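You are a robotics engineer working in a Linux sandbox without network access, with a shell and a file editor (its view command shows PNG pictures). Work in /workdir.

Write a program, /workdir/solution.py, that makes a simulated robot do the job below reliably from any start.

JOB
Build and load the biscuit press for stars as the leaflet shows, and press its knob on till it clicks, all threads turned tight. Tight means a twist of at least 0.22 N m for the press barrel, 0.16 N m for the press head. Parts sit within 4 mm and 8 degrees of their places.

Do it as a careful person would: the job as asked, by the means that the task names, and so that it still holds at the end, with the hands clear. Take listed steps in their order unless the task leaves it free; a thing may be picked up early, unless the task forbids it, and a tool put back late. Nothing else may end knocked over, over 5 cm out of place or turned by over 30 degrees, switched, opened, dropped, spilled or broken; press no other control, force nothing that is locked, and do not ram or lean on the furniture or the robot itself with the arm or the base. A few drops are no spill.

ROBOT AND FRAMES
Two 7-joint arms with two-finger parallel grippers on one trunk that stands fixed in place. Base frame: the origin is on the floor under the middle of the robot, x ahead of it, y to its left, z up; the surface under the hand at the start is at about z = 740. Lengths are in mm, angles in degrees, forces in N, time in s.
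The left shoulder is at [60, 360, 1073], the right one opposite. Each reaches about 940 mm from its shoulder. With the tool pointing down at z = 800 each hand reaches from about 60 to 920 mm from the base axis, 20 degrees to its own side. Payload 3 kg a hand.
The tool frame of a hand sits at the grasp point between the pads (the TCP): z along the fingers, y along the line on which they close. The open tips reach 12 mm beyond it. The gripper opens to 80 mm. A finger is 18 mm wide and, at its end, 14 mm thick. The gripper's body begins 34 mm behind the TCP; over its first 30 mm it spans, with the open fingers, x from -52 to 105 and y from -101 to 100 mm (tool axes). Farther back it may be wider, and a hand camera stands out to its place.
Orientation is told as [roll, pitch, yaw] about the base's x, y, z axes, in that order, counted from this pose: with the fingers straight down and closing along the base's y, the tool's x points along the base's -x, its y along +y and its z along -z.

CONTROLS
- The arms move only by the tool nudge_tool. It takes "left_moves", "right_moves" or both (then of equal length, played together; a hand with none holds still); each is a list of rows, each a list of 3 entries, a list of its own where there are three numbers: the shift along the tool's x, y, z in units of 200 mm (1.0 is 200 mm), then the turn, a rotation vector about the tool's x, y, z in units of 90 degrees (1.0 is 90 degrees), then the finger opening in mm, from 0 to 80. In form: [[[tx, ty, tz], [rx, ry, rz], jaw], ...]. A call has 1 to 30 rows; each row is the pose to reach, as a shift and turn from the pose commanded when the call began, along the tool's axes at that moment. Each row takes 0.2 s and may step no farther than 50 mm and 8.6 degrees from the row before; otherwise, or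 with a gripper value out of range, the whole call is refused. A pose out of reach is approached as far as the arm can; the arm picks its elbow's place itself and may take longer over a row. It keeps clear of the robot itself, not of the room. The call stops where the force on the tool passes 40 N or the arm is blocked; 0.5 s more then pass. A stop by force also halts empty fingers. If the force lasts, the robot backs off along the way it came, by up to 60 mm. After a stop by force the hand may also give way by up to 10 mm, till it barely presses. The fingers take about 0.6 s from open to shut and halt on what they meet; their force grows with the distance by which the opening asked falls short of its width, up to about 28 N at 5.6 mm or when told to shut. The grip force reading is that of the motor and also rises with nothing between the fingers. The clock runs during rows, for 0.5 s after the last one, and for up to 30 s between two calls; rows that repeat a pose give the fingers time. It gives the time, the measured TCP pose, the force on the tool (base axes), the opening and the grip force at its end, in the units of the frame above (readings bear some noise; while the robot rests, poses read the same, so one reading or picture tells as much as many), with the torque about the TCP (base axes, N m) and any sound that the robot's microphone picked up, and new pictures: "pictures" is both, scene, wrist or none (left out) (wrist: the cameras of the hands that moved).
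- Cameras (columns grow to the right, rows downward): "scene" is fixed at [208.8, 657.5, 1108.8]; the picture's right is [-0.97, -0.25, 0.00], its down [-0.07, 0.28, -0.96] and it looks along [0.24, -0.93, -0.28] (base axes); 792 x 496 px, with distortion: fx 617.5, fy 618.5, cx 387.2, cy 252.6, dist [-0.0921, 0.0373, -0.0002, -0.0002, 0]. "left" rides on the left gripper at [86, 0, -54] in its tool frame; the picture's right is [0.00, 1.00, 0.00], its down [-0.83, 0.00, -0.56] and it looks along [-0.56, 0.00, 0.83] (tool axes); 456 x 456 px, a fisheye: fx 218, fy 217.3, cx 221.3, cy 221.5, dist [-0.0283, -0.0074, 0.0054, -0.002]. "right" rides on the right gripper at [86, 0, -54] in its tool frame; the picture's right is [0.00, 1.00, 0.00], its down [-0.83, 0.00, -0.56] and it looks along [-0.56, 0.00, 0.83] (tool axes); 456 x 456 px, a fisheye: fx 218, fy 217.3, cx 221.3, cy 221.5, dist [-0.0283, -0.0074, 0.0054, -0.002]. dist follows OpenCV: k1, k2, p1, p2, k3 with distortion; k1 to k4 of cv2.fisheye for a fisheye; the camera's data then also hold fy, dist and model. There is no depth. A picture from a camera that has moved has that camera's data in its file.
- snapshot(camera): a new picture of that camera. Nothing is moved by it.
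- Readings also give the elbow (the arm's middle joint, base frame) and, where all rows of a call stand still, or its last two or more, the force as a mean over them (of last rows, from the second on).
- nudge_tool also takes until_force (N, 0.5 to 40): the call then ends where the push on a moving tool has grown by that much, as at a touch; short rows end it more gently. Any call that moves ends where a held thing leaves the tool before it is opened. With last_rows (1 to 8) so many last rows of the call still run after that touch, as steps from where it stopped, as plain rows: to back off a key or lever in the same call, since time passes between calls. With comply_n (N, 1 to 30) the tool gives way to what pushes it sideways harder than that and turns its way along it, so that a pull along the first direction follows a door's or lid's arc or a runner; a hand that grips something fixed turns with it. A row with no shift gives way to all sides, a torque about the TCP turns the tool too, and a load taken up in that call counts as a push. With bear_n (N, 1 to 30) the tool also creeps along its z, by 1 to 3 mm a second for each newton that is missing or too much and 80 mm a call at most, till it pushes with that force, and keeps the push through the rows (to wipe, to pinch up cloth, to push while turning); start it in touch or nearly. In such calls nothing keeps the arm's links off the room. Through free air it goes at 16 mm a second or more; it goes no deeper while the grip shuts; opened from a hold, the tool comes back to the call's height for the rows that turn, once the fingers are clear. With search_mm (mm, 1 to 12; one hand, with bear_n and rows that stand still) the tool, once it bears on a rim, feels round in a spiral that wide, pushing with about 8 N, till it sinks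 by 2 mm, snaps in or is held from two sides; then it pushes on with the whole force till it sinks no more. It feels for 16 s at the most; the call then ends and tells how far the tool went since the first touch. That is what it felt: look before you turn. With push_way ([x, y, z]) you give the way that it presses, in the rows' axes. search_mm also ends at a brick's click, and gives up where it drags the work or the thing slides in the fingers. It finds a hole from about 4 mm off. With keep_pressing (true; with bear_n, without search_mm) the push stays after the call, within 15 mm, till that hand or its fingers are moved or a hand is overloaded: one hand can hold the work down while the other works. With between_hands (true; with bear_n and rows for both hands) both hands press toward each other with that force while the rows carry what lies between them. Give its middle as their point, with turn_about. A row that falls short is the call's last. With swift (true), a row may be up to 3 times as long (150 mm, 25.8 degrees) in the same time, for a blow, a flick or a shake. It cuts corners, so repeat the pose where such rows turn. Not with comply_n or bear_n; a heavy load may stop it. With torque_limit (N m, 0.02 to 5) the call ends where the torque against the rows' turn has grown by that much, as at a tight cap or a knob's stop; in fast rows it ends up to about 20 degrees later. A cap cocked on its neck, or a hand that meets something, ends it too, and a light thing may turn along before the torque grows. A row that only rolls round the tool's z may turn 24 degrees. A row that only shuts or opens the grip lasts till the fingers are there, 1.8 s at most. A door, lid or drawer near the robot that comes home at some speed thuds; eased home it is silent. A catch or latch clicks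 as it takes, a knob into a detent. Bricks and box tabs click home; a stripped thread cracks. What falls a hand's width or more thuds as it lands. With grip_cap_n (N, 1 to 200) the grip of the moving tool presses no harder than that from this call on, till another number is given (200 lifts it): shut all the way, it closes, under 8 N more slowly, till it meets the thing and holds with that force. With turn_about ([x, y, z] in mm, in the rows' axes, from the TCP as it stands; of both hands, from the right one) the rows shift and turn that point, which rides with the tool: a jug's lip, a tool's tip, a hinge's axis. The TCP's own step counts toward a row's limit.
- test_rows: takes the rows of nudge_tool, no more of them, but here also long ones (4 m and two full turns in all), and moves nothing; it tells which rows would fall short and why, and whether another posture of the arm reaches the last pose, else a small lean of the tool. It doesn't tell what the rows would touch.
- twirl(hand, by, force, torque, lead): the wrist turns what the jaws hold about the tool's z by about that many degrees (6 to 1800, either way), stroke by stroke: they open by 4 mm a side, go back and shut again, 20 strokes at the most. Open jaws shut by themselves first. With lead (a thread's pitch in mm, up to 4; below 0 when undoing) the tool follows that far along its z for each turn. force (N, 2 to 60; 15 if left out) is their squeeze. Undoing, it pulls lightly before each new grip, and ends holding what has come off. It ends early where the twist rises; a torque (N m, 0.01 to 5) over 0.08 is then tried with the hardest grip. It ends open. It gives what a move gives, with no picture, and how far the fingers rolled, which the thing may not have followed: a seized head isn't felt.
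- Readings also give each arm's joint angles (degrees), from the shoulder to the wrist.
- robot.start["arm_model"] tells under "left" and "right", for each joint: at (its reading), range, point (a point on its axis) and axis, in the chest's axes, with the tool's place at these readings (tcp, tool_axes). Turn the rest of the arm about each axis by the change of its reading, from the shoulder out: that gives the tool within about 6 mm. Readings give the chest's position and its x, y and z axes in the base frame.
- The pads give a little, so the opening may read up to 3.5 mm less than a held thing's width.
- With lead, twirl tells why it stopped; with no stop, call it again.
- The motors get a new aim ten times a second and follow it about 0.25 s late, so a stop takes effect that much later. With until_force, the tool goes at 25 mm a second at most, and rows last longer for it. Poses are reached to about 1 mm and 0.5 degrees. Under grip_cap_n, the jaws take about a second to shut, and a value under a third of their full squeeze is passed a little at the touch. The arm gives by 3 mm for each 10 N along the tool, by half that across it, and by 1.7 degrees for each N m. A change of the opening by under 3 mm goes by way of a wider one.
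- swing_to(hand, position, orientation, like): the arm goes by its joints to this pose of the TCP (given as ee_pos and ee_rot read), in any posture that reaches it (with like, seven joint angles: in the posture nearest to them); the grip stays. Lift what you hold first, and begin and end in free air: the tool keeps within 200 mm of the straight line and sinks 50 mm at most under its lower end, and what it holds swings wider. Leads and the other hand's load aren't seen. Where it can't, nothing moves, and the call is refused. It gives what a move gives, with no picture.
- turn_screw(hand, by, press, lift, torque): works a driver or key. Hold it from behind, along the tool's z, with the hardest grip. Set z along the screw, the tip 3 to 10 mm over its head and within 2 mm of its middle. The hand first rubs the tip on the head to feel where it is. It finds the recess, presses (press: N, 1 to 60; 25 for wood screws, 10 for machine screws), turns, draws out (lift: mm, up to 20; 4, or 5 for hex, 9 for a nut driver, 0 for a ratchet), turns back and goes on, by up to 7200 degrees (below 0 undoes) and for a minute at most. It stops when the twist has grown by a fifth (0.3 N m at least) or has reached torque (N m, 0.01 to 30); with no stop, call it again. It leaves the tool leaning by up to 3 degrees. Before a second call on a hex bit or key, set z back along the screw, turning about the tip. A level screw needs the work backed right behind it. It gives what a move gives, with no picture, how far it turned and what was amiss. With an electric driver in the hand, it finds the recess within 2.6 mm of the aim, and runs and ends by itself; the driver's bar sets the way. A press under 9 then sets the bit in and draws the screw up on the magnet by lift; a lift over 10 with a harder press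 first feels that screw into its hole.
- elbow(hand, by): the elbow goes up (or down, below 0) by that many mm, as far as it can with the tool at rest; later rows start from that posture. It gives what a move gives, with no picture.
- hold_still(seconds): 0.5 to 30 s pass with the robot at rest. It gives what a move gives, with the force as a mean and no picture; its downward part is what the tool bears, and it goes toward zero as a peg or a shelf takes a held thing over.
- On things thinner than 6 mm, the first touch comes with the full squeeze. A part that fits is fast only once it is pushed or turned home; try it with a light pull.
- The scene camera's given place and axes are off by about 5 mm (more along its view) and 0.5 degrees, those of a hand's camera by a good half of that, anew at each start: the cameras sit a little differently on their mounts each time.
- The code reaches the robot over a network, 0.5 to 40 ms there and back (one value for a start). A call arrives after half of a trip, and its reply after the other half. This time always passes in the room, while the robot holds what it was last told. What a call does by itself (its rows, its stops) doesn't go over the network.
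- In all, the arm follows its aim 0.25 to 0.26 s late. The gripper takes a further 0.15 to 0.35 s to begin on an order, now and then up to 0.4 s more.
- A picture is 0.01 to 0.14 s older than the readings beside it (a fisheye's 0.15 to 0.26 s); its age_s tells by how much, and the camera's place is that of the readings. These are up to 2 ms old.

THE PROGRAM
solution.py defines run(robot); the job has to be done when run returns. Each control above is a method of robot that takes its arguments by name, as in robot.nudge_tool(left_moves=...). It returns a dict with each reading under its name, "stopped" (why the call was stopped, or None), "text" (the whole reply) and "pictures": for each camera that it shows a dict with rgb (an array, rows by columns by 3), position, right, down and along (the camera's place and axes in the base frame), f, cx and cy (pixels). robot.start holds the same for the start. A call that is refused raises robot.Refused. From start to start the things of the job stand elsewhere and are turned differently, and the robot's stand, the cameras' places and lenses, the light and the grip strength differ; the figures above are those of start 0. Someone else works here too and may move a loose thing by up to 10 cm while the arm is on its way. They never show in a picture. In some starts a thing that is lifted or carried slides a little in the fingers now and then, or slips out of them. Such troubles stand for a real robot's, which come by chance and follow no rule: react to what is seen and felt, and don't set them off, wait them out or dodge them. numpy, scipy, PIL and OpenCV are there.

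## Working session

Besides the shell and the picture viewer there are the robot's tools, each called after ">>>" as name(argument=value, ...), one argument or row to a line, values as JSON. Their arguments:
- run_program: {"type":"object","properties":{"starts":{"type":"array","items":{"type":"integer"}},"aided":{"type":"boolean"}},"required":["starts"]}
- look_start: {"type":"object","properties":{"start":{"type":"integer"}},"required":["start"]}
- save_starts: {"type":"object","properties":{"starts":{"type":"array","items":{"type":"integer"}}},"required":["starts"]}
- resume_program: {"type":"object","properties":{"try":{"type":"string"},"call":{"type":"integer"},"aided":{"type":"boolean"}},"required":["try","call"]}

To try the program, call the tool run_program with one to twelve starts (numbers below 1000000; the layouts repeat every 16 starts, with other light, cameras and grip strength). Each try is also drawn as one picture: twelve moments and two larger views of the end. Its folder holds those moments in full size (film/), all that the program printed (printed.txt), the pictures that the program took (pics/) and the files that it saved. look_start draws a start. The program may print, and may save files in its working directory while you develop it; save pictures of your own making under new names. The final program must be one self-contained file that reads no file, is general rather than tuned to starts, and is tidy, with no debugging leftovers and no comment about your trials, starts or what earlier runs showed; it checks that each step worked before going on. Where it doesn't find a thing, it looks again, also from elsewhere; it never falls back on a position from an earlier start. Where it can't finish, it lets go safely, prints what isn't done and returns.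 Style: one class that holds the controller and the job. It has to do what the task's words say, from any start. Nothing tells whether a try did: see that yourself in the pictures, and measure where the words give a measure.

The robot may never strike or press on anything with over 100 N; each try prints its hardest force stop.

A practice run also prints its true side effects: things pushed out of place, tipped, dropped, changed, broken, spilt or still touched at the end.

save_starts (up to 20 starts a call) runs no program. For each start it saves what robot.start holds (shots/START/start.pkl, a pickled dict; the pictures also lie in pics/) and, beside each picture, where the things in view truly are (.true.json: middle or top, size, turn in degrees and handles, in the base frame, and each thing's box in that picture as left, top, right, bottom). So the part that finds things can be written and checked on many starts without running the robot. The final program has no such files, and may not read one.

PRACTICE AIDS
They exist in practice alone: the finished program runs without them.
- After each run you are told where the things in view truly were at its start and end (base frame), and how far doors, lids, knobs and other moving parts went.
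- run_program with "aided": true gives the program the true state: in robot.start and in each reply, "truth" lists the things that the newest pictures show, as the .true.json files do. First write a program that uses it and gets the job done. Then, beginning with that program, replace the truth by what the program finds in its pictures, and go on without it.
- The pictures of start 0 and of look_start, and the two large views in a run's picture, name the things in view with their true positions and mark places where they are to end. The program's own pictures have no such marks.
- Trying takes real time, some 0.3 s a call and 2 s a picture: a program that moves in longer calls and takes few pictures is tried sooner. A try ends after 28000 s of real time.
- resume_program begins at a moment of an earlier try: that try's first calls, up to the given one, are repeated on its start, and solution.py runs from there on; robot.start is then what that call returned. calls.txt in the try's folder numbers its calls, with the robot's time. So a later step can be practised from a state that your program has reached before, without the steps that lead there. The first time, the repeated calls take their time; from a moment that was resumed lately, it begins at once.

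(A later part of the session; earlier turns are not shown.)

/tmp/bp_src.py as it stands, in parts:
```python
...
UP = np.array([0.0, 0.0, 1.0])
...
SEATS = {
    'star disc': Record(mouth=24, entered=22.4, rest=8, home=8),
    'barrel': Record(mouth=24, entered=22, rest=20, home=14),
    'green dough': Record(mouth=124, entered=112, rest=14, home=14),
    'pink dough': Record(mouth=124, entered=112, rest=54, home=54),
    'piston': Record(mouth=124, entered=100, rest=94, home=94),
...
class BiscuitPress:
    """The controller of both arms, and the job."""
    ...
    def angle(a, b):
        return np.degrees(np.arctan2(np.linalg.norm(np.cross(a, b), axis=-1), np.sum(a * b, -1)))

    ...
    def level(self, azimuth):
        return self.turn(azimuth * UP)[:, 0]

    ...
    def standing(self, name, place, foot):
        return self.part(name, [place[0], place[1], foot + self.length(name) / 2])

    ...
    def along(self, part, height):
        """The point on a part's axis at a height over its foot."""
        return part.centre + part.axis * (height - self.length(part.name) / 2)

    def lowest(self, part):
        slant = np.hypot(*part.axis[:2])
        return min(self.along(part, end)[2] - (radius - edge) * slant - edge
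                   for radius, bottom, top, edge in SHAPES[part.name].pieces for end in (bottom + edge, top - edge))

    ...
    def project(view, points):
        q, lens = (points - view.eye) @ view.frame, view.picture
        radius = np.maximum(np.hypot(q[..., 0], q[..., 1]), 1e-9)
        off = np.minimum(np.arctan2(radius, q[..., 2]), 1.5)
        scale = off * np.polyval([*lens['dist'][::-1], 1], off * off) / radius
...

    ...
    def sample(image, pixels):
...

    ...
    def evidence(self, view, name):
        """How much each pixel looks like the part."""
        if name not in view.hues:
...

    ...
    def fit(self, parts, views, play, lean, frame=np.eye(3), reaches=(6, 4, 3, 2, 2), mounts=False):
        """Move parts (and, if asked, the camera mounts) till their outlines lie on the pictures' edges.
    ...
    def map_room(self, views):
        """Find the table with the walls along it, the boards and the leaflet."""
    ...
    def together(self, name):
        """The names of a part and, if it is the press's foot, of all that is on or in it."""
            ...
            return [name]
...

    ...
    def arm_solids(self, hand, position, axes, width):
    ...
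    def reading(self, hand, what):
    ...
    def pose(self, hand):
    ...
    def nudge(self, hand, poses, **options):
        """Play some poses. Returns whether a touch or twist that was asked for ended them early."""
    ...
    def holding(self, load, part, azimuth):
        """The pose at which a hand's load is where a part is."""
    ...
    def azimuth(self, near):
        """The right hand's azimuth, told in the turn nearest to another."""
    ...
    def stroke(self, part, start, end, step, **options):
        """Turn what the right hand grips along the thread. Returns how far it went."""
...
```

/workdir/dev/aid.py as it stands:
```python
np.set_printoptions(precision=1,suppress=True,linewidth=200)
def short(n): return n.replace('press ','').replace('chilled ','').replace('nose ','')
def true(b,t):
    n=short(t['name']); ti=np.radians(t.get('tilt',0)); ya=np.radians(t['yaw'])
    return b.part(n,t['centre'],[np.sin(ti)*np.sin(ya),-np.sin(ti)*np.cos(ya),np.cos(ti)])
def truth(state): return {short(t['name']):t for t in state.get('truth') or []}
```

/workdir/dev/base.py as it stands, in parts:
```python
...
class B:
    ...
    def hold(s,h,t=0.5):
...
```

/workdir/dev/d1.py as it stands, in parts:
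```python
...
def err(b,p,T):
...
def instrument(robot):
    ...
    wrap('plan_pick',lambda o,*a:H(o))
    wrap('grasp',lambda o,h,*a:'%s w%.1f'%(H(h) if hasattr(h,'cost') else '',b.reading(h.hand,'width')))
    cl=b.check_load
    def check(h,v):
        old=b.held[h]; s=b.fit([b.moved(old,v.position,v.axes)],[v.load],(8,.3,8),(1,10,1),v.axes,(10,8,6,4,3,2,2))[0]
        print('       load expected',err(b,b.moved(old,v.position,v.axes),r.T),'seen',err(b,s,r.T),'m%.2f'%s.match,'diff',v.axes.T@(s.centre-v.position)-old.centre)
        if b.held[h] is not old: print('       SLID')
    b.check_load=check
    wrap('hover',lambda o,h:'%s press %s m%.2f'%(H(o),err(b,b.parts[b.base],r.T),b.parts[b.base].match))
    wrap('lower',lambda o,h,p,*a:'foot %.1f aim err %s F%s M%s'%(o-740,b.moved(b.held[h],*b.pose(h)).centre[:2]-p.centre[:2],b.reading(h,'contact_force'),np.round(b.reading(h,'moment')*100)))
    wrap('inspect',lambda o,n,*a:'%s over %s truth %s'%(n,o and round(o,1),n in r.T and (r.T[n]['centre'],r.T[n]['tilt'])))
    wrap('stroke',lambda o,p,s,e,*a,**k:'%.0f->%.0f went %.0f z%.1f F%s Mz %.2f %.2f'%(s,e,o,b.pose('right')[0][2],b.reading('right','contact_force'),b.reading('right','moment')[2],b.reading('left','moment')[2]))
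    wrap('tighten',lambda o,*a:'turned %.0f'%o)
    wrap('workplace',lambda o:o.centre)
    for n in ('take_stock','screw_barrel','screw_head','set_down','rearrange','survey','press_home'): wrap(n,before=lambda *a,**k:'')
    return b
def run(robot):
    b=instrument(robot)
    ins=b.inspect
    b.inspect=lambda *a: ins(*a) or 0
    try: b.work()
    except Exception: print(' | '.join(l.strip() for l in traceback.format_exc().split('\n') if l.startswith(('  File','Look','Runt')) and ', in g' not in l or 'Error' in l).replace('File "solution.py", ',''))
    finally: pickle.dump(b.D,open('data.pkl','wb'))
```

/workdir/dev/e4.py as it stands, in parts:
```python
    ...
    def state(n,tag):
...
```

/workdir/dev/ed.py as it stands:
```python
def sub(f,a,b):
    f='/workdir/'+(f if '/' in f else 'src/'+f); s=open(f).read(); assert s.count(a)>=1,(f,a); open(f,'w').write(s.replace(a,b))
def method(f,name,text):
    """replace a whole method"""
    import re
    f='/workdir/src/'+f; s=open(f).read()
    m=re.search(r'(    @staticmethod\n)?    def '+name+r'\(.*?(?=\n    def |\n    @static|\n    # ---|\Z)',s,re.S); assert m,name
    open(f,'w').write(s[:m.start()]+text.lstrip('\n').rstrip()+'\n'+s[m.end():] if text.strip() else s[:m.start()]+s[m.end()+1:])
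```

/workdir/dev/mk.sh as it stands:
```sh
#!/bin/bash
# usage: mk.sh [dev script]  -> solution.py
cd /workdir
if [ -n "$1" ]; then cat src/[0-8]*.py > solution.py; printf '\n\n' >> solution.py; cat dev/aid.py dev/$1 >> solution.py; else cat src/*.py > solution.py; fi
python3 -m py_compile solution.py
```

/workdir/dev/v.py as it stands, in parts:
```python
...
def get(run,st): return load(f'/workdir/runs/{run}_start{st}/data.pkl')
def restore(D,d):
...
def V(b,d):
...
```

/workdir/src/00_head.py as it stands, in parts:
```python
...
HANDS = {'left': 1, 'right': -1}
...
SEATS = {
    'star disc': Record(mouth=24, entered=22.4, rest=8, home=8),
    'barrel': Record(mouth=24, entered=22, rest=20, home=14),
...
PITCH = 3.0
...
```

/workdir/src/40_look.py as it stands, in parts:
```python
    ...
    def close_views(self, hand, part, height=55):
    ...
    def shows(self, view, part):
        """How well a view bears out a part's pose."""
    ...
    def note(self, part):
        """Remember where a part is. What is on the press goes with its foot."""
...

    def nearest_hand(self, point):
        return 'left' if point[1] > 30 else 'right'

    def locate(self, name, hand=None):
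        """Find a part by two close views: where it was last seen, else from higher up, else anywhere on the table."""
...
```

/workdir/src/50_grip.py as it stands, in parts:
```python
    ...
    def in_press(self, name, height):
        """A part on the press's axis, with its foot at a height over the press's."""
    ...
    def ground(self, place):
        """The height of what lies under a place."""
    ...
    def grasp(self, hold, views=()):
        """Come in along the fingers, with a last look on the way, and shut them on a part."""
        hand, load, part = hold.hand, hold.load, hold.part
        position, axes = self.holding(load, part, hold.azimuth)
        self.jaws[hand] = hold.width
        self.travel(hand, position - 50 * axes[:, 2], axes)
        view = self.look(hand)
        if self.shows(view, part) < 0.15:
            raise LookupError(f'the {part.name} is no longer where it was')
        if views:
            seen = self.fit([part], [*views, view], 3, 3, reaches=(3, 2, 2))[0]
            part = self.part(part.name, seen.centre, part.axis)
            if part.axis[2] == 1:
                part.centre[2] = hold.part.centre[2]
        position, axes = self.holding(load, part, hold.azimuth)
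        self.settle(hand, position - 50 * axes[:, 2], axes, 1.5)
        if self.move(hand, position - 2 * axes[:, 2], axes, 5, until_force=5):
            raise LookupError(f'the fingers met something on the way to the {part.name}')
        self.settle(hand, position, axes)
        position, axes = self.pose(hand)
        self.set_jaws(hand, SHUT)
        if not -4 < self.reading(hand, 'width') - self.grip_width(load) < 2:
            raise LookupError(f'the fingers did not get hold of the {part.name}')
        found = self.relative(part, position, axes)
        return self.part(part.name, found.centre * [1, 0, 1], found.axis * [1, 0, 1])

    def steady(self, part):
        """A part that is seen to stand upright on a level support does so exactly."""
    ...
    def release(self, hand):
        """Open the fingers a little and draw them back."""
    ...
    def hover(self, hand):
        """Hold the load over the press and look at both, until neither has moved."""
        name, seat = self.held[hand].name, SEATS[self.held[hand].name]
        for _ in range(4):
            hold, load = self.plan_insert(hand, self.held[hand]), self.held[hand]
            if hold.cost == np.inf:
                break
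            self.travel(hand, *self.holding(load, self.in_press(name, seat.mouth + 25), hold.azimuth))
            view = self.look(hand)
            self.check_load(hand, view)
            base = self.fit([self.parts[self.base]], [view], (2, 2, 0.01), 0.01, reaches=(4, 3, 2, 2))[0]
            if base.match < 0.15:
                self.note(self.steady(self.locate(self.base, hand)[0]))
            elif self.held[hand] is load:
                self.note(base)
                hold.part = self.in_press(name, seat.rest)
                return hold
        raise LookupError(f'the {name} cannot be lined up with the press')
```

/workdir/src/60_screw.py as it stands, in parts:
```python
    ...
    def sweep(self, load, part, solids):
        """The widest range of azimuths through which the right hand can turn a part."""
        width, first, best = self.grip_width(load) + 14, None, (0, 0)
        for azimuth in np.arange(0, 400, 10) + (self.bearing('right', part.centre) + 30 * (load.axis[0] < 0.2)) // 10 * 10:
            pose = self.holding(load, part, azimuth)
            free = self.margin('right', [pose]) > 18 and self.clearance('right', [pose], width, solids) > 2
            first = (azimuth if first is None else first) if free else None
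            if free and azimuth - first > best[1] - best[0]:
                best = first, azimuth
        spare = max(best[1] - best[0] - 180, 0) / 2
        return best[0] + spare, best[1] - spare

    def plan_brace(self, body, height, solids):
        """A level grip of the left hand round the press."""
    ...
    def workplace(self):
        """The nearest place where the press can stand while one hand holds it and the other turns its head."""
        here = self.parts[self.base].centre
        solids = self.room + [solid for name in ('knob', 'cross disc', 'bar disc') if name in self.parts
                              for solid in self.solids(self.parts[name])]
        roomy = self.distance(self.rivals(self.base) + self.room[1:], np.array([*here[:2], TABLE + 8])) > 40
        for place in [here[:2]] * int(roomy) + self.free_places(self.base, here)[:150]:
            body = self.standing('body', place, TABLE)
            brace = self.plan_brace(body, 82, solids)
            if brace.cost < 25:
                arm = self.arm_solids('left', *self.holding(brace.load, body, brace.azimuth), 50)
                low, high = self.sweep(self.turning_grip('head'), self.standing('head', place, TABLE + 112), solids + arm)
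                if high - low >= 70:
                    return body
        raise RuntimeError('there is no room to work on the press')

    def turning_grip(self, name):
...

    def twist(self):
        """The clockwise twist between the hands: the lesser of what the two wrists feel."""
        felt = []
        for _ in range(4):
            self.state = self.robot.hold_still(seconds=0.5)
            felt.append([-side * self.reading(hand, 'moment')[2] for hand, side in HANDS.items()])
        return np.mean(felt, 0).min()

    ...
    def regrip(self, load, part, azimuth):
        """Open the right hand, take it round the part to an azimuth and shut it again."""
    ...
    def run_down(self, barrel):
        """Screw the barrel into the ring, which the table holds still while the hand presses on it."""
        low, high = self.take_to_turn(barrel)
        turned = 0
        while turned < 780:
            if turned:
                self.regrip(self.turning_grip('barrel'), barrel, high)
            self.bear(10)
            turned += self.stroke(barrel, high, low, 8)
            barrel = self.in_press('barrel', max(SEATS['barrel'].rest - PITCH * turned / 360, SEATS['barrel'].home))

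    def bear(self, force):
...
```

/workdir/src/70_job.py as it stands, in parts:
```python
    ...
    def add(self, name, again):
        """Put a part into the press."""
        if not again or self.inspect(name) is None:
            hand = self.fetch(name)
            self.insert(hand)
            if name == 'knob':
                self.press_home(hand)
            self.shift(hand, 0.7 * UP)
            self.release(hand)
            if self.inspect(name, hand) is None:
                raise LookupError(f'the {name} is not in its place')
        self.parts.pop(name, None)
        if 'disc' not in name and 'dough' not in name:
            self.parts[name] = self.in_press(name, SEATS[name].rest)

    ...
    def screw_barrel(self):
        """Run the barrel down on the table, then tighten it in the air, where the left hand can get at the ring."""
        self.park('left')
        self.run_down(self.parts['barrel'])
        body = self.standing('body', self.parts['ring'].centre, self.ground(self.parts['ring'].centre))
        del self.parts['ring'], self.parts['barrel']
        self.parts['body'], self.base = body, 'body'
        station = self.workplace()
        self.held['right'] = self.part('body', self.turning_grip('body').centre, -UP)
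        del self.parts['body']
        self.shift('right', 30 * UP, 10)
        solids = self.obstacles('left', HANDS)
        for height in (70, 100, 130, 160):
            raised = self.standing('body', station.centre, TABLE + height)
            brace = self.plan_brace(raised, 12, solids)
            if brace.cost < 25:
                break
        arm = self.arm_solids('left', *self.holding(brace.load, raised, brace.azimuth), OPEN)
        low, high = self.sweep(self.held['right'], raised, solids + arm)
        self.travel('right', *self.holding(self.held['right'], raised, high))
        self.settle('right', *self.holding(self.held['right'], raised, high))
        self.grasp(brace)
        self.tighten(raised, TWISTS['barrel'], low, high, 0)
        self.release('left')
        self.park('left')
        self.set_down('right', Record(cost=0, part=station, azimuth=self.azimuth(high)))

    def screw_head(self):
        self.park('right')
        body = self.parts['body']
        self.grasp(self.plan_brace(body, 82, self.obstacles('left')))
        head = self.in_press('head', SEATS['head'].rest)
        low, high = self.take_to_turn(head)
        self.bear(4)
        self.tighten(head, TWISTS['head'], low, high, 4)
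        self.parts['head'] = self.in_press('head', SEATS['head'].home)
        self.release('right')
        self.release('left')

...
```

>>> run_program(
  starts=[0],
  aided=true,
)

```text
start 0: the program ran to its end; ended at 308 s after 178 calls; force stops 0; side effects: press barrel is still touched; picture: runs/022_start0/film.png
truly, at the start (base frame, mm): nose ring middle [560.0, -15.0, 752.0], turned -135.0 degrees; star disc middle [389.0, 113.0, 761.0], turned 89.0 degrees; chilled green dough middle [353.0, -66.0, 760.0], turned -157.0 degrees; chilled pink dough middle [566.0, -98.0, 760.0], turned 84.0 degrees; press piston middle [427.0, -403.0, 798.0], turned -54.0 degrees; press barrel middle [628.0, -392.0, 795.0], turned -143.0 degrees; press head middle [441.0, -196.0, 753.0], turned -172.0 degrees; press knob middle [601.0, -174.0, 755.0], turned -96.0 degrees; parts board middle [480.0, -335.0, 745.0], turned -90.0 degrees; bar disc middle [569.0, 111.0, 761.0], turned 89.0 degrees; cross disc middle [479.0, 112.0, 761.0], turned 89.0 degrees; press leaflet middle [775.0, -92.0, 873.0], turned -91.0 degrees; disc board middle [480.0, 154.0, 749.0], turned -91.0 degrees
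truly, at the end (base frame, mm): nose ring middle [597.0, 3.0, 823.0], turned -162.0 degrees; star disc middle [597.0, 3.0, 822.0], turned 116.0 degrees; chilled green dough middle [353.0, -66.0, 760.0], turned -157.0 degrees; chilled pink dough middle [566.0, -98.0, 760.0], turned 84.0 degrees; press piston middle [427.0, -403.0, 798.0], turned -54.0 degrees; press barrel middle [597.0, 3.0, 880.0], turned -141.0 degrees; press head middle [441.0, -196.0, 753.0], turned -172.0 degrees; press knob middle [601.0, -174.0, 755.0], turned -96.0 degrees; bar disc middle [569.0, 111.0, 761.0], turned 89.0 degrees; cross disc middle [479.0, 112.0, 761.0], turned 89.0 degrees; disc board middle [480.0, 154.0, 749.0], turned -91.0 degrees; press leaflet middle [775.0, -92.0, 873.0], turned -91.0 degrees; parts board middle [480.0, -335.0, 745.0], turned -90.0 degrees
   0     0 take_stock 
   0     0 survey 
  50    91 add STAR DISC
  56   108   locate star disc [388.8 112.9 760. ] m0.65 [-0.2 -0.1 -1. ] t1/0
  56   108   plan_pick right c49 az220 slant0 w71
  68   128   grasp right c49 az220 slant0 w71 w47.8
       load expected [ 0.4 -0.5 -0.2] t0/0 seen [-0.1 -2.7  3.1] t3/0 m0.29 diff [ 2.2  0.1 -3.3]
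  72   134   hover right c32 az260 slant0 w61 press [-1.   1.6  2.1] t4/0 m0.28
  78   139   lower foot 22.0 aim err [0.9 0.1] F[-0.3  0.1  1. ] M[2. 0. 0.]
  85   148   locate ring [559.6 -12.7 752.7] m0.66 [-0.4  1.3  0.7] t1/0
  85   148   inspect star disc over 0.0 truth ([560.0, -13.0, 751.0], 0)
  85   148 add BARREL
  89   155   locate barrel [ 628.  -390.7  794.5] m0.60 [ 0.   1.3 -0.5] t0/0
  89   155   plan_pick right c7 az180 slant0 w72
  99   172   grasp right c7 az180 slant0 w72 w49.2
       load expected [ 0.2 -0.4 -0.7] t0/0 seen [ 3.2  1.6 -2.4] t3/0 m0.36 diff [-3.6  0.2  1.7]
 104   179   hover right c0 az210 slant-0 w62 press [-1.   1.3  0. ] t0/0 m0.49
 110   185   lower foot 19.8 aim err [-0.7 -0.7] F[-0.8 -1.2  0.3] M[2. 8. 2.]
 117   194   locate ring [561.3 -11.  758.1] m0.43 [1.3 2.  6.1] t16/0
       inspect [-1.7 -1.1] 4.9 0 0.33
 117   194   inspect barrel over 4.9 truth ([560.0, -13.0, 815.0], 0)
 117   194 screw_barrel 
 128   210   grasp  w49.3
 132   217   stroke 350->170 went 180 z857.3 F[0.3 1.4 6.5] Mz 0.03 -0.02
 143   236   stroke 350->170 went 180 z855.9 F[-3.2 -1.1 10. ] Mz 0.01 -0.03
 151   253   stroke 350->170 went 180 z854.6 F[1.5 1.3 5.6] Mz 0.02 -0.01
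 161   271   stroke 350->170 went 180 z853.3 F[-0.7  0.9  5.8] Mz -0.04 -0.01
 170   289   stroke 350->170 went 180 z851.9 F[ 1.3 -1.   8.3] Mz 0.00 0.00
 170   289   workplace [600.   0. 802.]
line 1286, in run | line 1212, in work | line 1189, in screw_barrel | raise LookupError(f'the {part.name} is no longer where it was') | LookupError: the body is no longer where it was
```

```bash
cd /workdir/dev && python3 v.py 022 0; python3 - <<'EOF'
from v import *
D=get('022',0); print([d['n'] for d in D[-9:]]); 
EOF
```

```text
3:surveyL 5:surveyL 7:surveyL 9:surveyL 12:surveyR 14:surveyR 16:surveyR 18:surveyR 21:take_stockL 24:take_stockL 27:take_stockL 30:take_stockL 33:take_stockL 38:take_stockR 41:take_stockR 44:take_stockR 47:take_stockR 50:take_stockR 54:locateL 56:locateL 60:graspR 69:addR 72:hoverR 83:locateR 85:locateR 87:locateR 89:locateR 91:graspR 100:addR 104:hoverR 115:locateR 117:locateR 120:graspR 178:graspL
[87, 89, 91, 100, 104, 115, 117, 120, 178]
```

```bash
cd /workdir/dev && python3 v.py 022 0 69:held:152 100:held:228 104:held:228 115:ring:152 117:barrel:228 178
```

```text
(no output)
```

View /tmp/o.png

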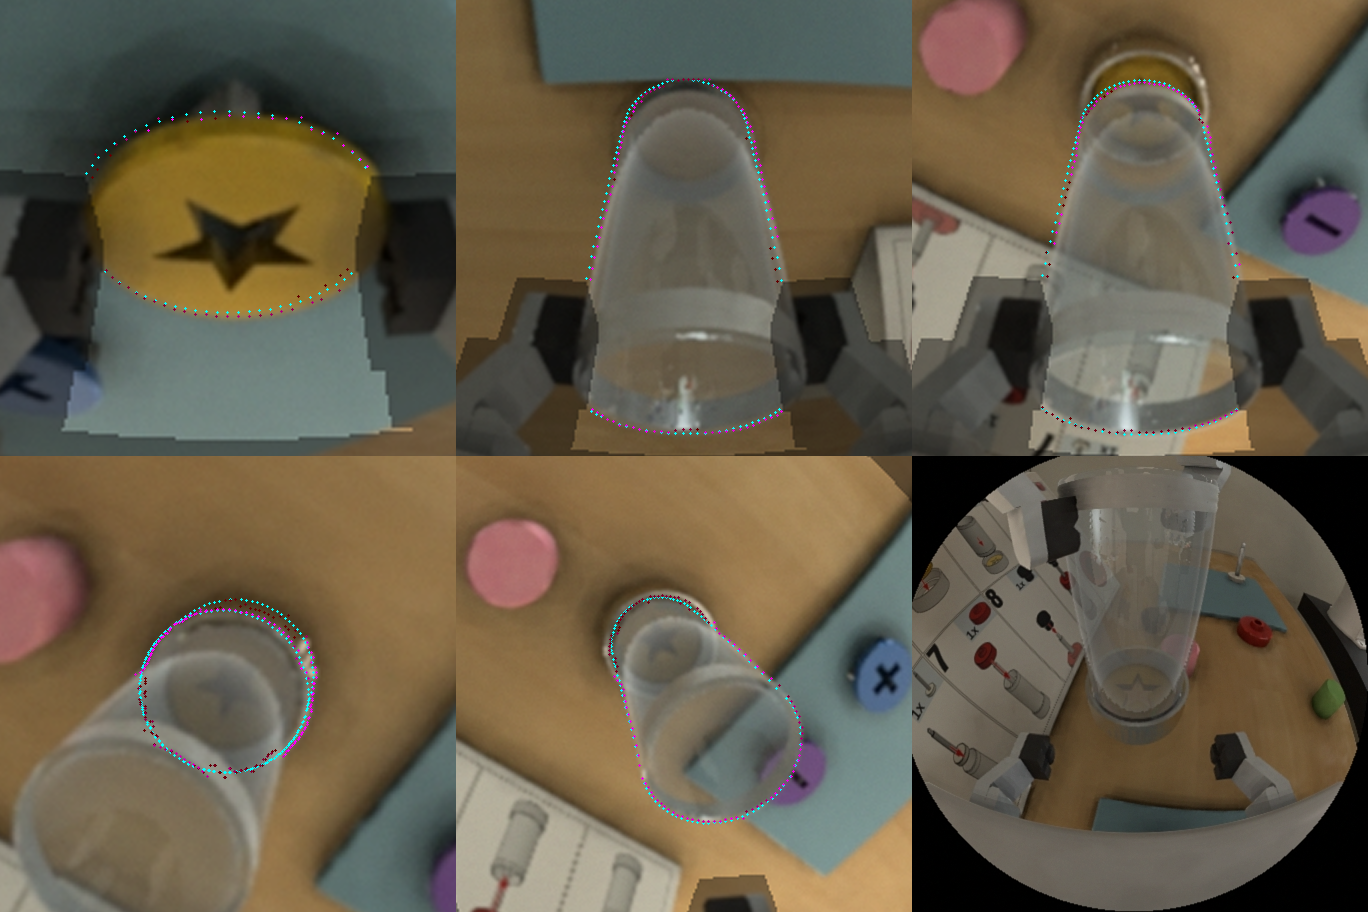

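```bash
cd /workdir/dev && python3 - <<'EOF'
from ed import *
method('70_job.py','inspect','''
    def inspect(self, name, hand):
        """Look at the press. Returns whether a part sits in it."""
        top = max((self.parts[other] for other in self.together(self.base)), key=lambda part: part.centre[2])
        views = self.close_views(hand, top)
        if not self.sight_press(views) or not self.sits(name, views):
            base, views = self.locate(self.base, hand)
            self.note(self.steady(base))
            self.sight_press(views)
        return self.sits(name, views)

    def sits(self, name, views):
        foot, seat = self.along(self.parts[self.base], 0), SEATS[name]
        if 'disc' in name:
            circle = np.array([self.level(azimuth) for azimuth in range(0, 360, 15)])
            floor, rim = (np.mean([self.sample(self.evidence(view, name), self.project(view, foot + points)) for view in views])
                          for points in (17 * circle + 14 * UP, 28 * circle + seat.mouth * UP))
            print('       disc %.2f %.2f' % (floor, rim))
            return floor > 0.65 and rim < 0.12
        fits = [self.fit([self.in_press(name, height)], views, 4, 6, reaches=(4, 3, 2, 2))[0] for height in {seat.rest, seat.home}]
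        seen = max(fits, key=lambda part: part.match)
        *aside, over = seen.centre - self.in_press(name, seat.home).centre
        print('       sits', np.round(aside, 1), round(over, 1), round(self.angle(seen.axis, UP)), round(seen.match, 2))
        return seen.match > 0.2 and np.hypot(*aside) < 4 and self.angle(seen.axis, UP) < 8 and -3 < over < seat.rest - seat.home + 3
''')
sub('70_job.py',"self.inspect(name) is None","not self.inspect(name, 'right')")
sub('70_job.py',"            self.release(hand)\n            if self.inspect(name, hand) is None:","            self.release(hand)\n            self.parts[name] = self.in_press(name, SEATS[name].rest)\n            if not self.inspect(name, hand):")
sub('40_look.py',"    def nearest_hand(",'''    def sight_press(self, views):
        """Correct the press's place by its topmost outer part. Returns whether that was seen."""
        guide = self.parts[next(name for name in ('head', 'barrel', self.base) if name in self.together(self.base))]
        guide = self.standing(guide.name, guide.centre, self.lowest(guide))
        seen = self.fit([guide], views, (3, 3, 0.01), 0.01, reaches=(5, 4, 3, 2, 2))[0]
        print('       sight', guide.name, seen.centre - guide.centre, round(seen.match, 2))
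        if seen.match > 0.17:
            self.note(self.standing(self.base, seen.centre, self.ground(seen.centre)))
        return seen.match > 0.17

    def nearest_hand(''')
sub('50_grip.py','''            base = self.fit([self.parts[self.base]], [view], (2, 2, 0.01), 0.01, reaches=(4, 3, 2, 2))[0]
            if base.match < 0.15:
''','''            if not self.sight_press([view]):
''')
sub('50_grip.py',"                self.note(base)\n","")
sub('50_grip.py','''        if self.shows(view, part) < 0.15:
            raise LookupError(f'the {part.name} is no longer where it was')
        if views:
            seen = self.fit([part], [*views, view], 3, 3, reaches=(3, 2, 2))[0]
            part = self.part(part.name, seen.centre, part.axis)
            if part.axis[2] == 1:
                part.centre[2] = hold.part.centre[2]
''','''        play, lean = ((3, 3, 0.01), 0.01) if part.axis[2] == 1 else (3, 3)
        part = self.fit([part], [*views, view], play, lean, reaches=(5, 3, 2, 2))[0]
        if self.shows(view, part) < 0.15:
            raise LookupError(f'the {part.name} is no longer where it was')
''')
sub('60_screw.py',"best[0] - 180, 0)","best[0] - 130, 0)")
sub('60_screw.py',"turned < 780","turned < 760")
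sub('70_job.py',"self.held['right'] = self.part('body', self.turning_grip('body').centre, -UP)","self.held['right'] = self.turning_grip('body')")
sub('dev/d1.py',"b.inspect=lambda *a: ins(*a) or 0","b.inspect=lambda *a: ins(*a) or True")
sub('dev/d1.py',"'%s over %s truth %s'%(n,o and round(o,1),","'%s %s press %s truth %s'%(n,o,err(b,b.parts[b.base],r.T),")
sub('dev/d1.py',"'%s press %s m%.2f'%(H(o),err(b,b.parts[b.base],r.T),b.parts[b.base].match)","'%s press %s'%(H(o),err(b,b.parts[b.base],r.T))")
EOF
./mk.sh d1.py
```

```text
(no output)
```

>>> run_program(
  starts=[0],
  aided=true,
)

```text
start 0: the program ran to its end; ended at 610 s after 497 calls; force stops 0; side effects: press ring is still touched; press barrel is still touched; picture: runs/023_start0/film.png
truly, at the start (base frame, mm): nose ring middle [560.0, -15.0, 752.0], turned -135.0 degrees; star disc middle [389.0, 113.0, 761.0], turned 89.0 degrees; chilled green dough middle [353.0, -66.0, 760.0], turned -157.0 degrees; chilled pink dough middle [566.0, -98.0, 760.0], turned 84.0 degrees; press piston middle [427.0, -403.0, 798.0], turned -54.0 degrees; press barrel middle [628.0, -392.0, 795.0], turned -143.0 degrees; press head middle [441.0, -196.0, 753.0], turned -172.0 degrees; press knob middle [601.0, -174.0, 755.0], turned -96.0 degrees; parts board middle [480.0, -335.0, 745.0], turned -90.0 degrees; bar disc middle [569.0, 111.0, 761.0], turned 89.0 degrees; cross disc middle [479.0, 112.0, 761.0], turned 89.0 degrees; press leaflet middle [775.0, -92.0, 873.0], turned -91.0 degrees; disc board middle [480.0, 154.0, 749.0], turned -91.0 degrees
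truly, at the end (base frame, mm): nose ring middle [576.0, -4.0, 822.0], turned -93.0 degrees; star disc middle [575.0, -4.0, 821.0], turned 154.0 degrees; chilled green dough middle [353.0, -66.0, 760.0], turned -157.0 degrees; chilled pink dough middle [566.0, -98.0, 760.0], turned 84.0 degrees; press piston middle [427.0, -403.0, 798.0], turned -54.0 degrees; press barrel middle [579.0, -1.0, 879.0], turned -83.0 degrees; press head middle [441.0, -196.0, 753.0], turned -172.0 degrees; press knob middle [601.0, -174.0, 755.0], turned -96.0 degrees; bar disc middle [569.0, 111.0, 761.0], turned 89.0 degrees; cross disc middle [479.0, 112.0, 761.0], turned 89.0 degrees; disc board middle [480.0, 154.0, 749.0], turned -91.0 degrees; press leaflet middle [775.0, -92.0, 873.0], turned -91.0 degrees; parts board middle [480.0, -335.0, 745.0], turned -90.0 degrees
 stroke 300->240 went 1 z923.1 F[ 0.2  1.  -0.9] Mz -0.07 0.04
 352   470   stroke 300->240 went 1 z923.2 F[-0.3 -0.2  0. ] Mz 0.01 -0.01
 357   475   stroke 299->240 went 1 z922.8 F[ 0.   1.5 -1. ] Mz -0.14 0.12
 362   480   stroke 299->240 went 0 z922.9 F[-0.3  0.2 -1.1] Mz -0.07 0.03
 367   485   stroke 298->240 went 1 z922.5 F[-0.6  0.2  0.2] Mz -0.12 0.12
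 372   490   stroke 298->240 went 0 z922.3 F[ 0.9  0.  -0.6] Mz -0.08 0.11
 377   494   stroke 297->240 went 1 z922.2 F[-0.1 -0.1 -1.6] Mz -0.13 0.07
 382   499   stroke 296->240 went 1 z922.1 F[-1.2 -0.8 -0.3] Mz 0.05 -0.03
 387   504   stroke 296->240 went 0 z921.8 F[ 0.3 -0.3 -1.1] Mz 0.01 0.00
 392   509   stroke 296->240 went 1 z921.7 F[0.5 0.5 0.6] Mz -0.07 0.08
 397   514   stroke 295->240 went 1 z922.1 F[ 0.9  1.3 -0.2] Mz -0.09 0.07
 402   519   stroke 294->240 went 1 z922.3 F[ 0.2  1.6 -0.1] Mz -0.09 0.06
 407   524   stroke 294->240 went 1 z922.6 F[ 0.2  0.2 -1.3] Mz -0.17 0.20
 412   528   stroke 293->240 went 1 z922.5 F[ 0.8 -0.1 -0.9] Mz -0.04 0.00
 417   533   stroke 292->240 went 1 z922.8 F[-0.3  0.7 -0.5] Mz 0.04 -0.05
 422   538   stroke 292->240 went 0 z922.7 F[ 0.6  0.6 -0.9] Mz -0.05 0.01
 427   543   stroke 292->240 went 0 z922.8 F[-0.6  1.2  0.3] Mz 0.02 -0.05
 432   548   stroke 291->240 went 0 z922.9 F[ 0.8  1.1 -1.1] Mz -0.06 0.08
 437   552   stroke 291->240 went 0 z922.7 F[0.2 0.3 0.4] Mz -0.06 0.04
 442   557   stroke 291->240 went 1 z923.0 F[ 0.4  0.4 -1.5] Mz -0.15 0.13
 447   562   stroke 290->240 went 0 z922.5 F[ 0.1  0.6 -0.7] Mz 0.05 -0.04
 452   567   stroke 290->240 went 1 z922.3 F[-0.9  1.1 -0.5] Mz -0.04 -0.02
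 457   572   stroke 289->240 went 0 z922.1 F[ 0.1  0.  -0.5] Mz -0.06 0.06
 462   576   stroke 289->240 went 0 z922.0 F[ 1.4  0.5 -0.8] Mz 0.02 0.00
 467   581   stroke 289->240 went 0 z922.0 F[ 1.3  1.  -1.3] Mz -0.11 0.09
 472   586   stroke 288->240 went 1 z922.0 F[ 0.  -0.1 -0.7] Mz -0.09 0.02
 477   591   stroke 287->240 went 0 z921.9 F[-0.1 -0.1 -1.9] Mz 0.08 -0.10
 482   596   stroke 287->240 went 1 z922.0 F[ 0.2  0.1 -1.1] Mz -0.10 0.13
 487   601   stroke 286->240 went 1 z922.5 F[ 0.4  0.6 -0.5] Mz -0.20 0.17
 492   606   stroke 285->240 went 1 z922.2 F[ 0.3 -0.6 -0.3] Mz -0.09 0.03
 497   610   stroke 285->240 went 0 z922.2 F[ 0.9  0.9 -1.1] Mz -0.08 0.05
line 1299, in run | line 1225, in work | line 1203, in screw_barrel | line 1103, in tighten | raise LookupError(f'the {part.name} does not get tight') | LookupError: the body does not get tight
```

```bash
cd /workdir && head -48 runs/023_start0/printed.txt | cut -c1-170; cat runs/023_start0/calls.txt | sed -n 185,215p | cut -c1-220
```

```text
   0     0 take_stock 
   0     0 survey 
  50    90 add STAR DISC
  56   109   locate star disc [388.9 113.1 759.9] m0.70 [-0.1  0.1 -1.1] t1/0
  56   109   plan_pick right c49 az220 slant0 w71
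  70   131   grasp right c49 az220 slant0 w71 w47.4
       load expected [-0.3 -0.4  0.2] t0/0 seen [ 1.6  3.  -2.6] t3/0 m0.42 diff [-3.9  0.1  2.8]
       sight ring [0.1 0.4 0. ] 0.47
  74   137   hover right c33 az240 slant0 w61 press [-0.2  1.5  0. ] t0/0
  77   140   lower foot 22.6 aim err [-0.4 -0.7] F[0.  0.4 0.9] M[ 0.  0. -1.]
  84   146   lower foot 22.5 aim err [ 0.6 -0.6] F[0.3 0.4 0.5] M[ 1. -1. -1.]
  90   150   lower foot 22.2 aim err [0.4 0.3] F[-0.1  0.   0.1] M[0. 2. 0.]
       sight ring [0.9 1.9 0. ] 0.52
       disc 1.00 0.00
       disc 1.00 0.00
  97   159   inspect star disc True press [-0.3  1.4  0. ] t0/0 truth ([560.0, -13.0, 751.0], 0)
  97   159 add BARREL
 101   165   locate barrel [ 628.1 -390.4  794.3] m0.60 [ 0.1  1.6 -0.7] t0/0
 101   165   plan_pick right c7 az180 slant0 w72
 110   181   grasp right c7 az180 slant0 w72 w49.4
       load expected [-1.2  0.3 -0.4] t0/1 seen [-0.4  1.1 -1.4] t1/1 m0.42 diff [-1.1  0.3  1. ]
       sight ring [-0.8 -0.8  0. ] 0.47
 115   188   hover right c0 az210 slant0 w62 press [-1.1  0.6  0. ] t0/0
 119   192   lower foot 19.9 aim err [ 0.3 -1. ] F[-0.4  0.  -0.6] M[3. 3. 0.]
       sight barrel [ 0.7  0.3 -0. ] 0.32
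       sits [-1.4 -0.8] 5.4 2 0.39
       sits [-1.4 -0.8] 5.4 2 0.39
 126   201   inspect barrel True press [-0.4  0.9  0. ] t0/0 truth ([561.0, -13.0, 815.0], 0)
 126   201 screw_barrel 
 133   212   grasp  w49.1
 138   219   stroke 325->195 went 130 z858.1 F[ 1.3 -0.4  8.7] Mz 0.00 0.02
 146   234   stroke 325->195 went 130 z856.7 F[1.4 0.5 8.6] Mz 0.01 0.00
 154   248   stroke 325->195 went 130 z855.0 F[ 0.7 -2.1  7.9] Mz 0.03 -0.02
 162   262   stroke 325->195 went 130 z854.5 F[-0.2 -3.6 11.7] Mz 0.02 -0.03
 170   277   stroke 325->195 went 130 z853.8 F[2.4 0.6 5.6] Mz 0.02 0.01
 178   291   stroke 325->195 went 130 z852.1 F[ 2.4 -0.8  5.3] Mz 0.07 -0.02
 178   291   workplace [600.   0. 802.]
 197   320   grasp left c5 az-80 slant75 w80 w56.6
 202   324   stroke 320->240 went 1 z922.8 F[ 0.2  0.7 -1.2] Mz -0.23 0.17
 207   329   stroke 319->240 went 1 z922.4 F[-0.5  0.4 -1.6] Mz -0.28 0.24
 212   334   stroke 319->240 went 1 z922.3 F[-0.2  0.2 -0.4] Mz -0.14 0.17
 217   339   stroke 318->240 went 1 z922.0 F[-0.1 -0.4 -0.4] Mz -0.23 0.19
 222   344   stroke 318->240 went 1 z921.9 F[ 0.5  0.3 -1.1] Mz -0.20 0.16
 227   349   stroke 317->240 went 1 z921.9 F[-0.6 -1.  -0.9] Mz -0.22 0.24
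 232   354   stroke 316->240 went 1 z922.1 F[ 0.5  0.  -1.4] Mz -0.26 0.29
 237   358   stroke 315->240 went 1 z922.5 F[-0.5 -0.1 -0.8] Mz -0.09 0.08
 242   363   stroke 315->240 went 1 z922.6 F[ 0.3 -0.6 -0.7] Mz -0.29 0.27
 247   368   stroke 314->240 went 1 z922.6 F[ 0.8 -0.5 -1.2] Mz -0.28 0.23
185 303.7 s nudge_tool
186 304.4 s nudge_tool
187 307.5 s nudge_tool
188 310.4 s nudge_tool
189 311.1 s nudge_tool
190 311.9 s nudge_tool
191 314.4 s nudge_tool
192 315.1 s nudge_tool
193 315.8 s nudge_tool
194 316.5 s nudge_tool
195 317.2 s nudge_tool
196 317.9 s nudge_tool
197 319.7 s nudge_tool
198 320.7 s hold_still
199 321.7 s hold_still
200 322.7 s hold_still
201 323.8 s hold_still
202 324.5 s nudge_tool
203 325.6 s hold_still
204 326.6 s hold_still
205 327.6 s hold_still
206 328.6 s hold_still
207 329.4 s nudge_tool
208 330.4 s hold_still
209 331.4 s hold_still
210 332.4 s hold_still
211 333.4 s hold_still
212 334.3 s nudge_tool
213 335.3 s hold_still
214 336.3 s hold_still
215 337.3 s hold_still
```

```bash
cd /workdir && cat > dev/r1.py <<'EOF'
def run(robot):
    b=BiscuitPress(robot); b.jaws={'left':0,'right':0}
    def rep(t):
        print(t,b.reading('right','ee_pos'),b.reading('right','ee_rot'),'F',b.reading('right','contact_force'),'M',np.round(100*b.reading('right','moment')),'L',b.reading('left','ee_pos'),b.reading('left','ee_rot'),np.round(100*b.reading('left','moment')),(b.state['stopped'] or '')[:150])
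    def tr():
        b.nudge('right',[b.pose('right')],pictures='both'); T=truth(b.state); print('    ',[(n,T[n]['centre'],T[n]['yaw'],T[n]['tilt']) for n in ('ring','barrel') if n in T])
    rep('start'); tr()
    p=b.part('body',b.pose('right')[0]-50*UP)
    for k in range(5):
        a=b.azimuth(300); b.stroke(p,a,a-2,1); rep('slow'); tr()
    a=b.azimuth(300); b.stroke(p,a,a-40,4,torque_limit=0.12); rep('lim'); tr()
EOF
dev/mk.sh r1.py
```

```text
(no output)
```

>>> resume_program(
  try="023_start0",
  call=197,
  aided=true,
)

```text
start 0: the program ran to its end; ended at 330 s after 13 calls; force stops 0; side effects: press ring is still touched; press barrel is still touched; picture: runs/024_start0/film.png
truly, at the start (base frame, mm): nose ring middle [560.0, -15.0, 752.0], turned -135.0 degrees; star disc middle [389.0, 113.0, 761.0], turned 89.0 degrees; chilled green dough middle [353.0, -66.0, 760.0], turned -157.0 degrees; chilled pink dough middle [566.0, -98.0, 760.0], turned 84.0 degrees; press piston middle [427.0, -403.0, 798.0], turned -54.0 degrees; press barrel middle [628.0, -392.0, 795.0], turned -143.0 degrees; press head middle [441.0, -196.0, 753.0], turned -172.0 degrees; press knob middle [601.0, -174.0, 755.0], turned -96.0 degrees; parts board middle [480.0, -335.0, 745.0], turned -90.0 degrees; bar disc middle [569.0, 111.0, 761.0], turned 89.0 degrees; cross disc middle [479.0, 112.0, 761.0], turned 89.0 degrees; press leaflet middle [775.0, -92.0, 873.0], turned -91.0 degrees; disc board middle [480.0, 154.0, 749.0], turned -91.0 degrees
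truly, at the end (base frame, mm): nose ring middle [602.0, -1.0, 822.0], turned -72.0 degrees; star disc middle [601.0, -2.0, 821.0], turned 171.0 degrees; chilled green dough middle [353.0, -66.0, 760.0], turned -157.0 degrees; chilled pink dough middle [566.0, -98.0, 760.0], turned 84.0 degrees; press piston middle [427.0, -403.0, 798.0], turned -54.0 degrees; press barrel middle [602.0, -1.0, 879.0], turned -61.0 degrees; press head middle [441.0, -196.0, 753.0], turned -172.0 degrees; press knob middle [601.0, -174.0, 755.0], turned -96.0 degrees; bar disc middle [569.0, 111.0, 761.0], turned 89.0 degrees; cross disc middle [479.0, 112.0, 761.0], turned 89.0 degrees; press leaflet middle [775.0, -92.0, 873.0], turned -91.0 degrees; disc board middle [480.0, 154.0, 749.0], turned -91.0 degrees; parts board middle [480.0, -335.0, 745.0], turned -90.0 degrees
start [600.2   0.3 922.6] [  0.   0. 140.] F [ 0.1 -0.2 -2.2] M [2. 7. 8.] L [601.5   2.4 824.6] [  0.4  74.7 100.7] [ 4.  0. -7.] 
     [('ring', [602.0, 0.0, 823.0], -68.0, 1), ('barrel', [601.0, 0.0, 880.0], -48.0, 1)]
slow [600.4  -0.3 923. ] [ -0.1   0.  138.3] F [ 0.8  1.1 -2.4] M [10.  0. 21.] L [601.5   2.  824.9] [  0.4  74.6 100.3] [  4.   4. -22.] 
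     [('ring', [602.0, -1.0, 823.0], -69.0, 1), ('barrel', [601.0, -1.0, 880.0], -50.0, 1)]
slow [600.2   0.4 922.9] [  0.    0.1 136. ] F [-0.8  0.9 -2. ] M [21.  5. 31.] L [601.6   2.4 824.7] [  0.3  74.9 100.1] [ -3.   3. -30.] 
     [('ring', [602.0, 0.0, 823.0], -69.0, 1), ('barrel', [601.0, 0.0, 880.0], -52.0, 1)]
slow [600.7   0.2 922.9] [  0.1   0.1 134.4] F [-1.2  0.7 -3.5] M [14.  8. 42.] L [601.9   2.3 824.8] [  0.7  74.9 100.3] [ -8.   4. -42.] 
     [('ring', [602.0, 0.0, 823.0], -69.0, 0), ('barrel', [602.0, 0.0, 880.0], -54.0, 0)]
slow [601.    0.8 923. ] [  0.2   0.2 132.4] F [-3.2  0.1 -5.1] M [14. 11. 56.] L [601.9   2.6 824.9] [  1.   74.9 100.3] [-14.   7. -54.] 
     [('ring', [603.0, 0.0, 823.0], -69.0, 0), ('barrel', [602.0, 0.0, 880.0], -56.0, 0)]
slow [600.7   0.3 923.2] [  0.1   0.1 130.5] F [-1.5  0.5 -4.4] M [11.  1. 66.] L [601.4   2.4 825. ] [ 0.6 75.  99.6] [ -5.   7. -68.] 
     [('ring', [602.0, 0.0, 823.0], -70.0, 0), ('barrel', [602.0, -1.0, 880.0], -58.0, 0)]
lim [601.1  -0.2 922.6] [  0.2   0.3 127.4] F [ 0.4 -0.8 -1.4] M [-10.   0. -29.] L [601.2   3.1 824.2] [ 0.4 74.9 99.8] [ 4. -1. 33.] stopped in row 2 (right hand): the torque grew by the amount asked; the commanded pose is now the measured one
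     [('ring', [602.0, -1.0, 822.0], -72.0, 0), ('barrel', [602.0, -1.0, 879.0], -61.0, 0)]
```

```bash
cd /workdir/dev && python3 - <<'EOF'
from ed import *
method('60_screw.py','twist','''
    def twist(self):
        """The clockwise twist between the hands: the lesser of what the two wrists feel."""
        return min(-side * self.reading(hand, 'moment')[2] for hand, side in HANDS.items())
''')
method('60_screw.py','tighten','''
    def tighten(self, part, twist, low, high, push, seated):
        """Turn a part with the right hand, against the left, until it is tight. Returns how far it turned.

        Long strokes end where the twist rises; from there it goes on by small steps.
        """
        turned, steps = 0, 12 * seated
        for _ in range(120):
            if self.azimuth((low + high) / 2) < low + 4:
                self.regrip(self.turning_grip(part.name), part, high)
                self.bear(push)
            now = self.azimuth((low + high) / 2)
            if steps or self.twist() > 0.12:
                angle, steps = self.stroke(part, now, now - 1.5, 1), max(steps - 1, 0)
                if self.twist() >= twist:
                    return turned + angle
            else:
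                angle = self.stroke(part, now, low, 4, torque_limit=0.14)
                steps = 8 * bool(self.state['stopped'])
            turned += angle
            part.centre[2] -= PITCH * angle / 360
            if turned > 1000:
                break
        raise LookupError(f'the {part.name} does not get tight')
''')
sub('70_job.py',"low, high, 0)","low, high, 0, True)")
sub('70_job.py',"low, high, 4)","low, high, 4, False)")
sub('00_head.py',"entered=22.4","entered=23.2")
EOF
cat > t13.py <<'EOF'
from v import *
D=get('023',0); d=[d for d in D if d['n']>126][0]; b=restore(D,d); b.map_room([V(b,d) for d in D[:8]])
solids = b.room + [s for n in ('knob', 'cross disc', 'bar disc') for s in b.solids(b.parts[n])]
for y in (-200,-120,-60,0,60,120,180):
    out=[]
    for x in (350,420,490,560,630):
        body=b.standing('body',[x,y],740); t=time.time(); br=b.plan_brace(body,82,solids)
        if br.cost==np.inf: out.append('      none       '); continue
        arm = b.arm_solids('left', *b.holding(br.load, body, br.azimuth), 50)
        lo,hi=b.sweep(b.turning_grip('head'), b.standing('head',[x,y],852), solids + arm)
        out.append('c%3.0f az%4d %3d-%3d'%(br.cost,br.azimuth,lo,hi))
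    print('%5d'%y,' | '.join(out),round(time.time()-t,1))
EOF
python3 t13.py
```

```text
 -200 c  4 az-120  90-100 | c  4 az-120  50-100 | c  3 az-120  40-100 | c  5 az -80  60-140 | c 18 az -70  70-150 0.3
 -120 c  4 az-120  60-100 | c  3 az-120  60-100 | c  3 az-120  50-100 | c  4 az-100  50-120 | c 12 az -70  70-150 0.3
  -60 c  4 az-120  70-100 | c  3 az-120  60-100 | c  3 az-120  60-100 | c  4 az-100  60-120 | c  9 az -70  70-150 0.3
    0 c  4 az-120  70-100 | c  4 az-120  70-100 | c  3 az-120  70-100 | c  4 az-100  70-120 | c  9 az -70  70-150 0.2
   60 c  3 az-120  80-100 | c  4 az -90  80-130 | c  5 az-120  70-100 | c  5 az-110  70-110 | c  8 az -70  70-140 0.3
  120 c  3 az-120  90-100 | c  3 az-120  80-100 | c  3 az-120  80-100 | c  3 az-120  80-100 | c  4 az -90  70-130 0.2
  180 c  3 az-120  90-100 | c  3 az-120  90-100 | c  3 az-120  80-100 | c  3 az-120  80-100 | c  2 az-120  70-100 0.2
```

```bash
cd /workdir/dev && for r in "(-80, -70)" "(-70, -60)"; do sed -i -E "s/OPEN, solids, 0, (range)?\(-[0-9, -]*\)\)/OPEN, solids, 0, $r)/" ../src/60_screw.py; grep -c -- "$r" ../src/60_screw.py; python3 t13.py; done
```

```text
1
 -200 c 30 az -80  90-140 | c 21 az -80  60-140 | c 13 az -80  60-140 | c  5 az -80  60-140 | c 18 az -70  70-150 0.3
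 -120 c 24 az -80  60-140 | c 16 az -80  60-140 | c  8 az -80  60-140 | c  4 az -80  60-140 | c 12 az -70  70-150 0.3
  -60 c 17 az -80  70-180 | c 10 az -80  60-140 | c  4 az -80  60-140 | c  4 az -80  60-140 | c  9 az -70  70-150 0.3
    0 c  8 az -80  70-180 | c  5 az -80  70-140 | c  5 az -80  70-140 | c  5 az -80  70-140 | c  9 az -70  70-150 0.2
   60 c  5 az -80  80-140 | c  4 az -80  80-140 | c  6 az -80  70-140 | c  5 az -80  70-140 | c  8 az -70  70-140 0.2
  120 c  4 az -80  90-140 | c  4 az -80  80-140 | c  4 az -80  80-140 | c  4 az -80  80-140 | c  4 az -80  70-130 0.1
  180 c  4 az -80  90-140 | c  4 az -80  90-140 | c  4 az -80  80-140 | c  4 az -80  80-140 | c  4 az -80  70-120 0.1
1
 -200       none        |       none        | c 28 az -70  70-150 | c 20 az -70  70-150 | c 18 az -70  70-150 0.2
 -120       none        |       none        | c 23 az -70  70-150 | c 15 az -70  70-150 | c 12 az -70  70-150 0.2
  -60       none        | c 25 az -70  70-150 | c 17 az -70  70-150 | c 10 az -70  70-150 | c  9 az -70  70-150 0.2
    0 c 23 az -70  70-190 | c 17 az -70  70-190 | c 11 az -70  70-150 | c  5 az -70  70-150 | c  9 az -70  70-150 0.2
   60 c 11 az -70  80-190 | c  7 az -70  80-190 | c  6 az -70  70-150 | c  6 az -70  70-150 | c  8 az -70  70-140 0.2
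  120 c  6 az -70  90-190 | c  4 az -70  80-150 | c  4 az -70  80-150 | c  4 az -70  80-150 | c  4 az -70  70-130 0.1
  180 c  6 az -70  90-190 | c  4 az -70  90-150 | c  4 az -70  80-150 | c  4 az -70  80-140 | c  4 az -70  70-120 0.2
```

```bash
cd /workdir/dev && sed -i -E "s/OPEN, solids, 0, \(-70, -60\)\)/OPEN, solids, 0, (-85, -75))/; s/np.arange\(0, 400, 10\) \+ \(self.bearing\('right', part.centre\) \+ 30 \* \(load.axis\[0\] < 0.2\)\) \/\/ 10 \* 10/np.arange(20, 380, 5) + self.bearing('right', part.centre)/; s/high - low >= 70/high - low >= 60/" ../src/60_screw.py && python3 t13.py && ./mk.sh d1.py
```

```text
 -200 c 22 az -85  88-143 | c 13 az -85  48-143 | c  5 az -85  50-140 | c  5 az -85  47-142 | c 17 az -75  60-150 0.4
 -120 c 16 az -85  59-139 | c  8 az -85  53-143 | c  4 az -85  49-139 | c  4 az -85  50-140 | c 15 az -75  57-152 0.4
  -60 c 10 az -85  65-180 | c  4 az -85  59-139 | c  4 az -85  59-139 | c  4 az -85  55-140 | c 15 az -75  57-152 1.0
    0 c  5 az -85  71-141 | c  4 az -85  65-140 | c  5 az -85  64-139 | c  5 az -85  65-140 | c 15 az -75  62-152 0.3
   60 c  4 az -85  75-140 | c  4 az -85  74-139 | c  6 az -85  74-139 | c  5 az -85  70-140 | c 14 az -75  66-146 0.3
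  120 c  4 az -85  83-143 | c  4 az -85  83-143 | c  4 az -85  78-143 | c  4 az -85  73-143 | c  4 az -85  70-135 0.3
  180 c  4 az -85  91-141 | c  4 az -85  86-141 | c  4 az -85  81-141 | c  4 az -85  77-142 | c  4 az -85  73-123 0.2
```

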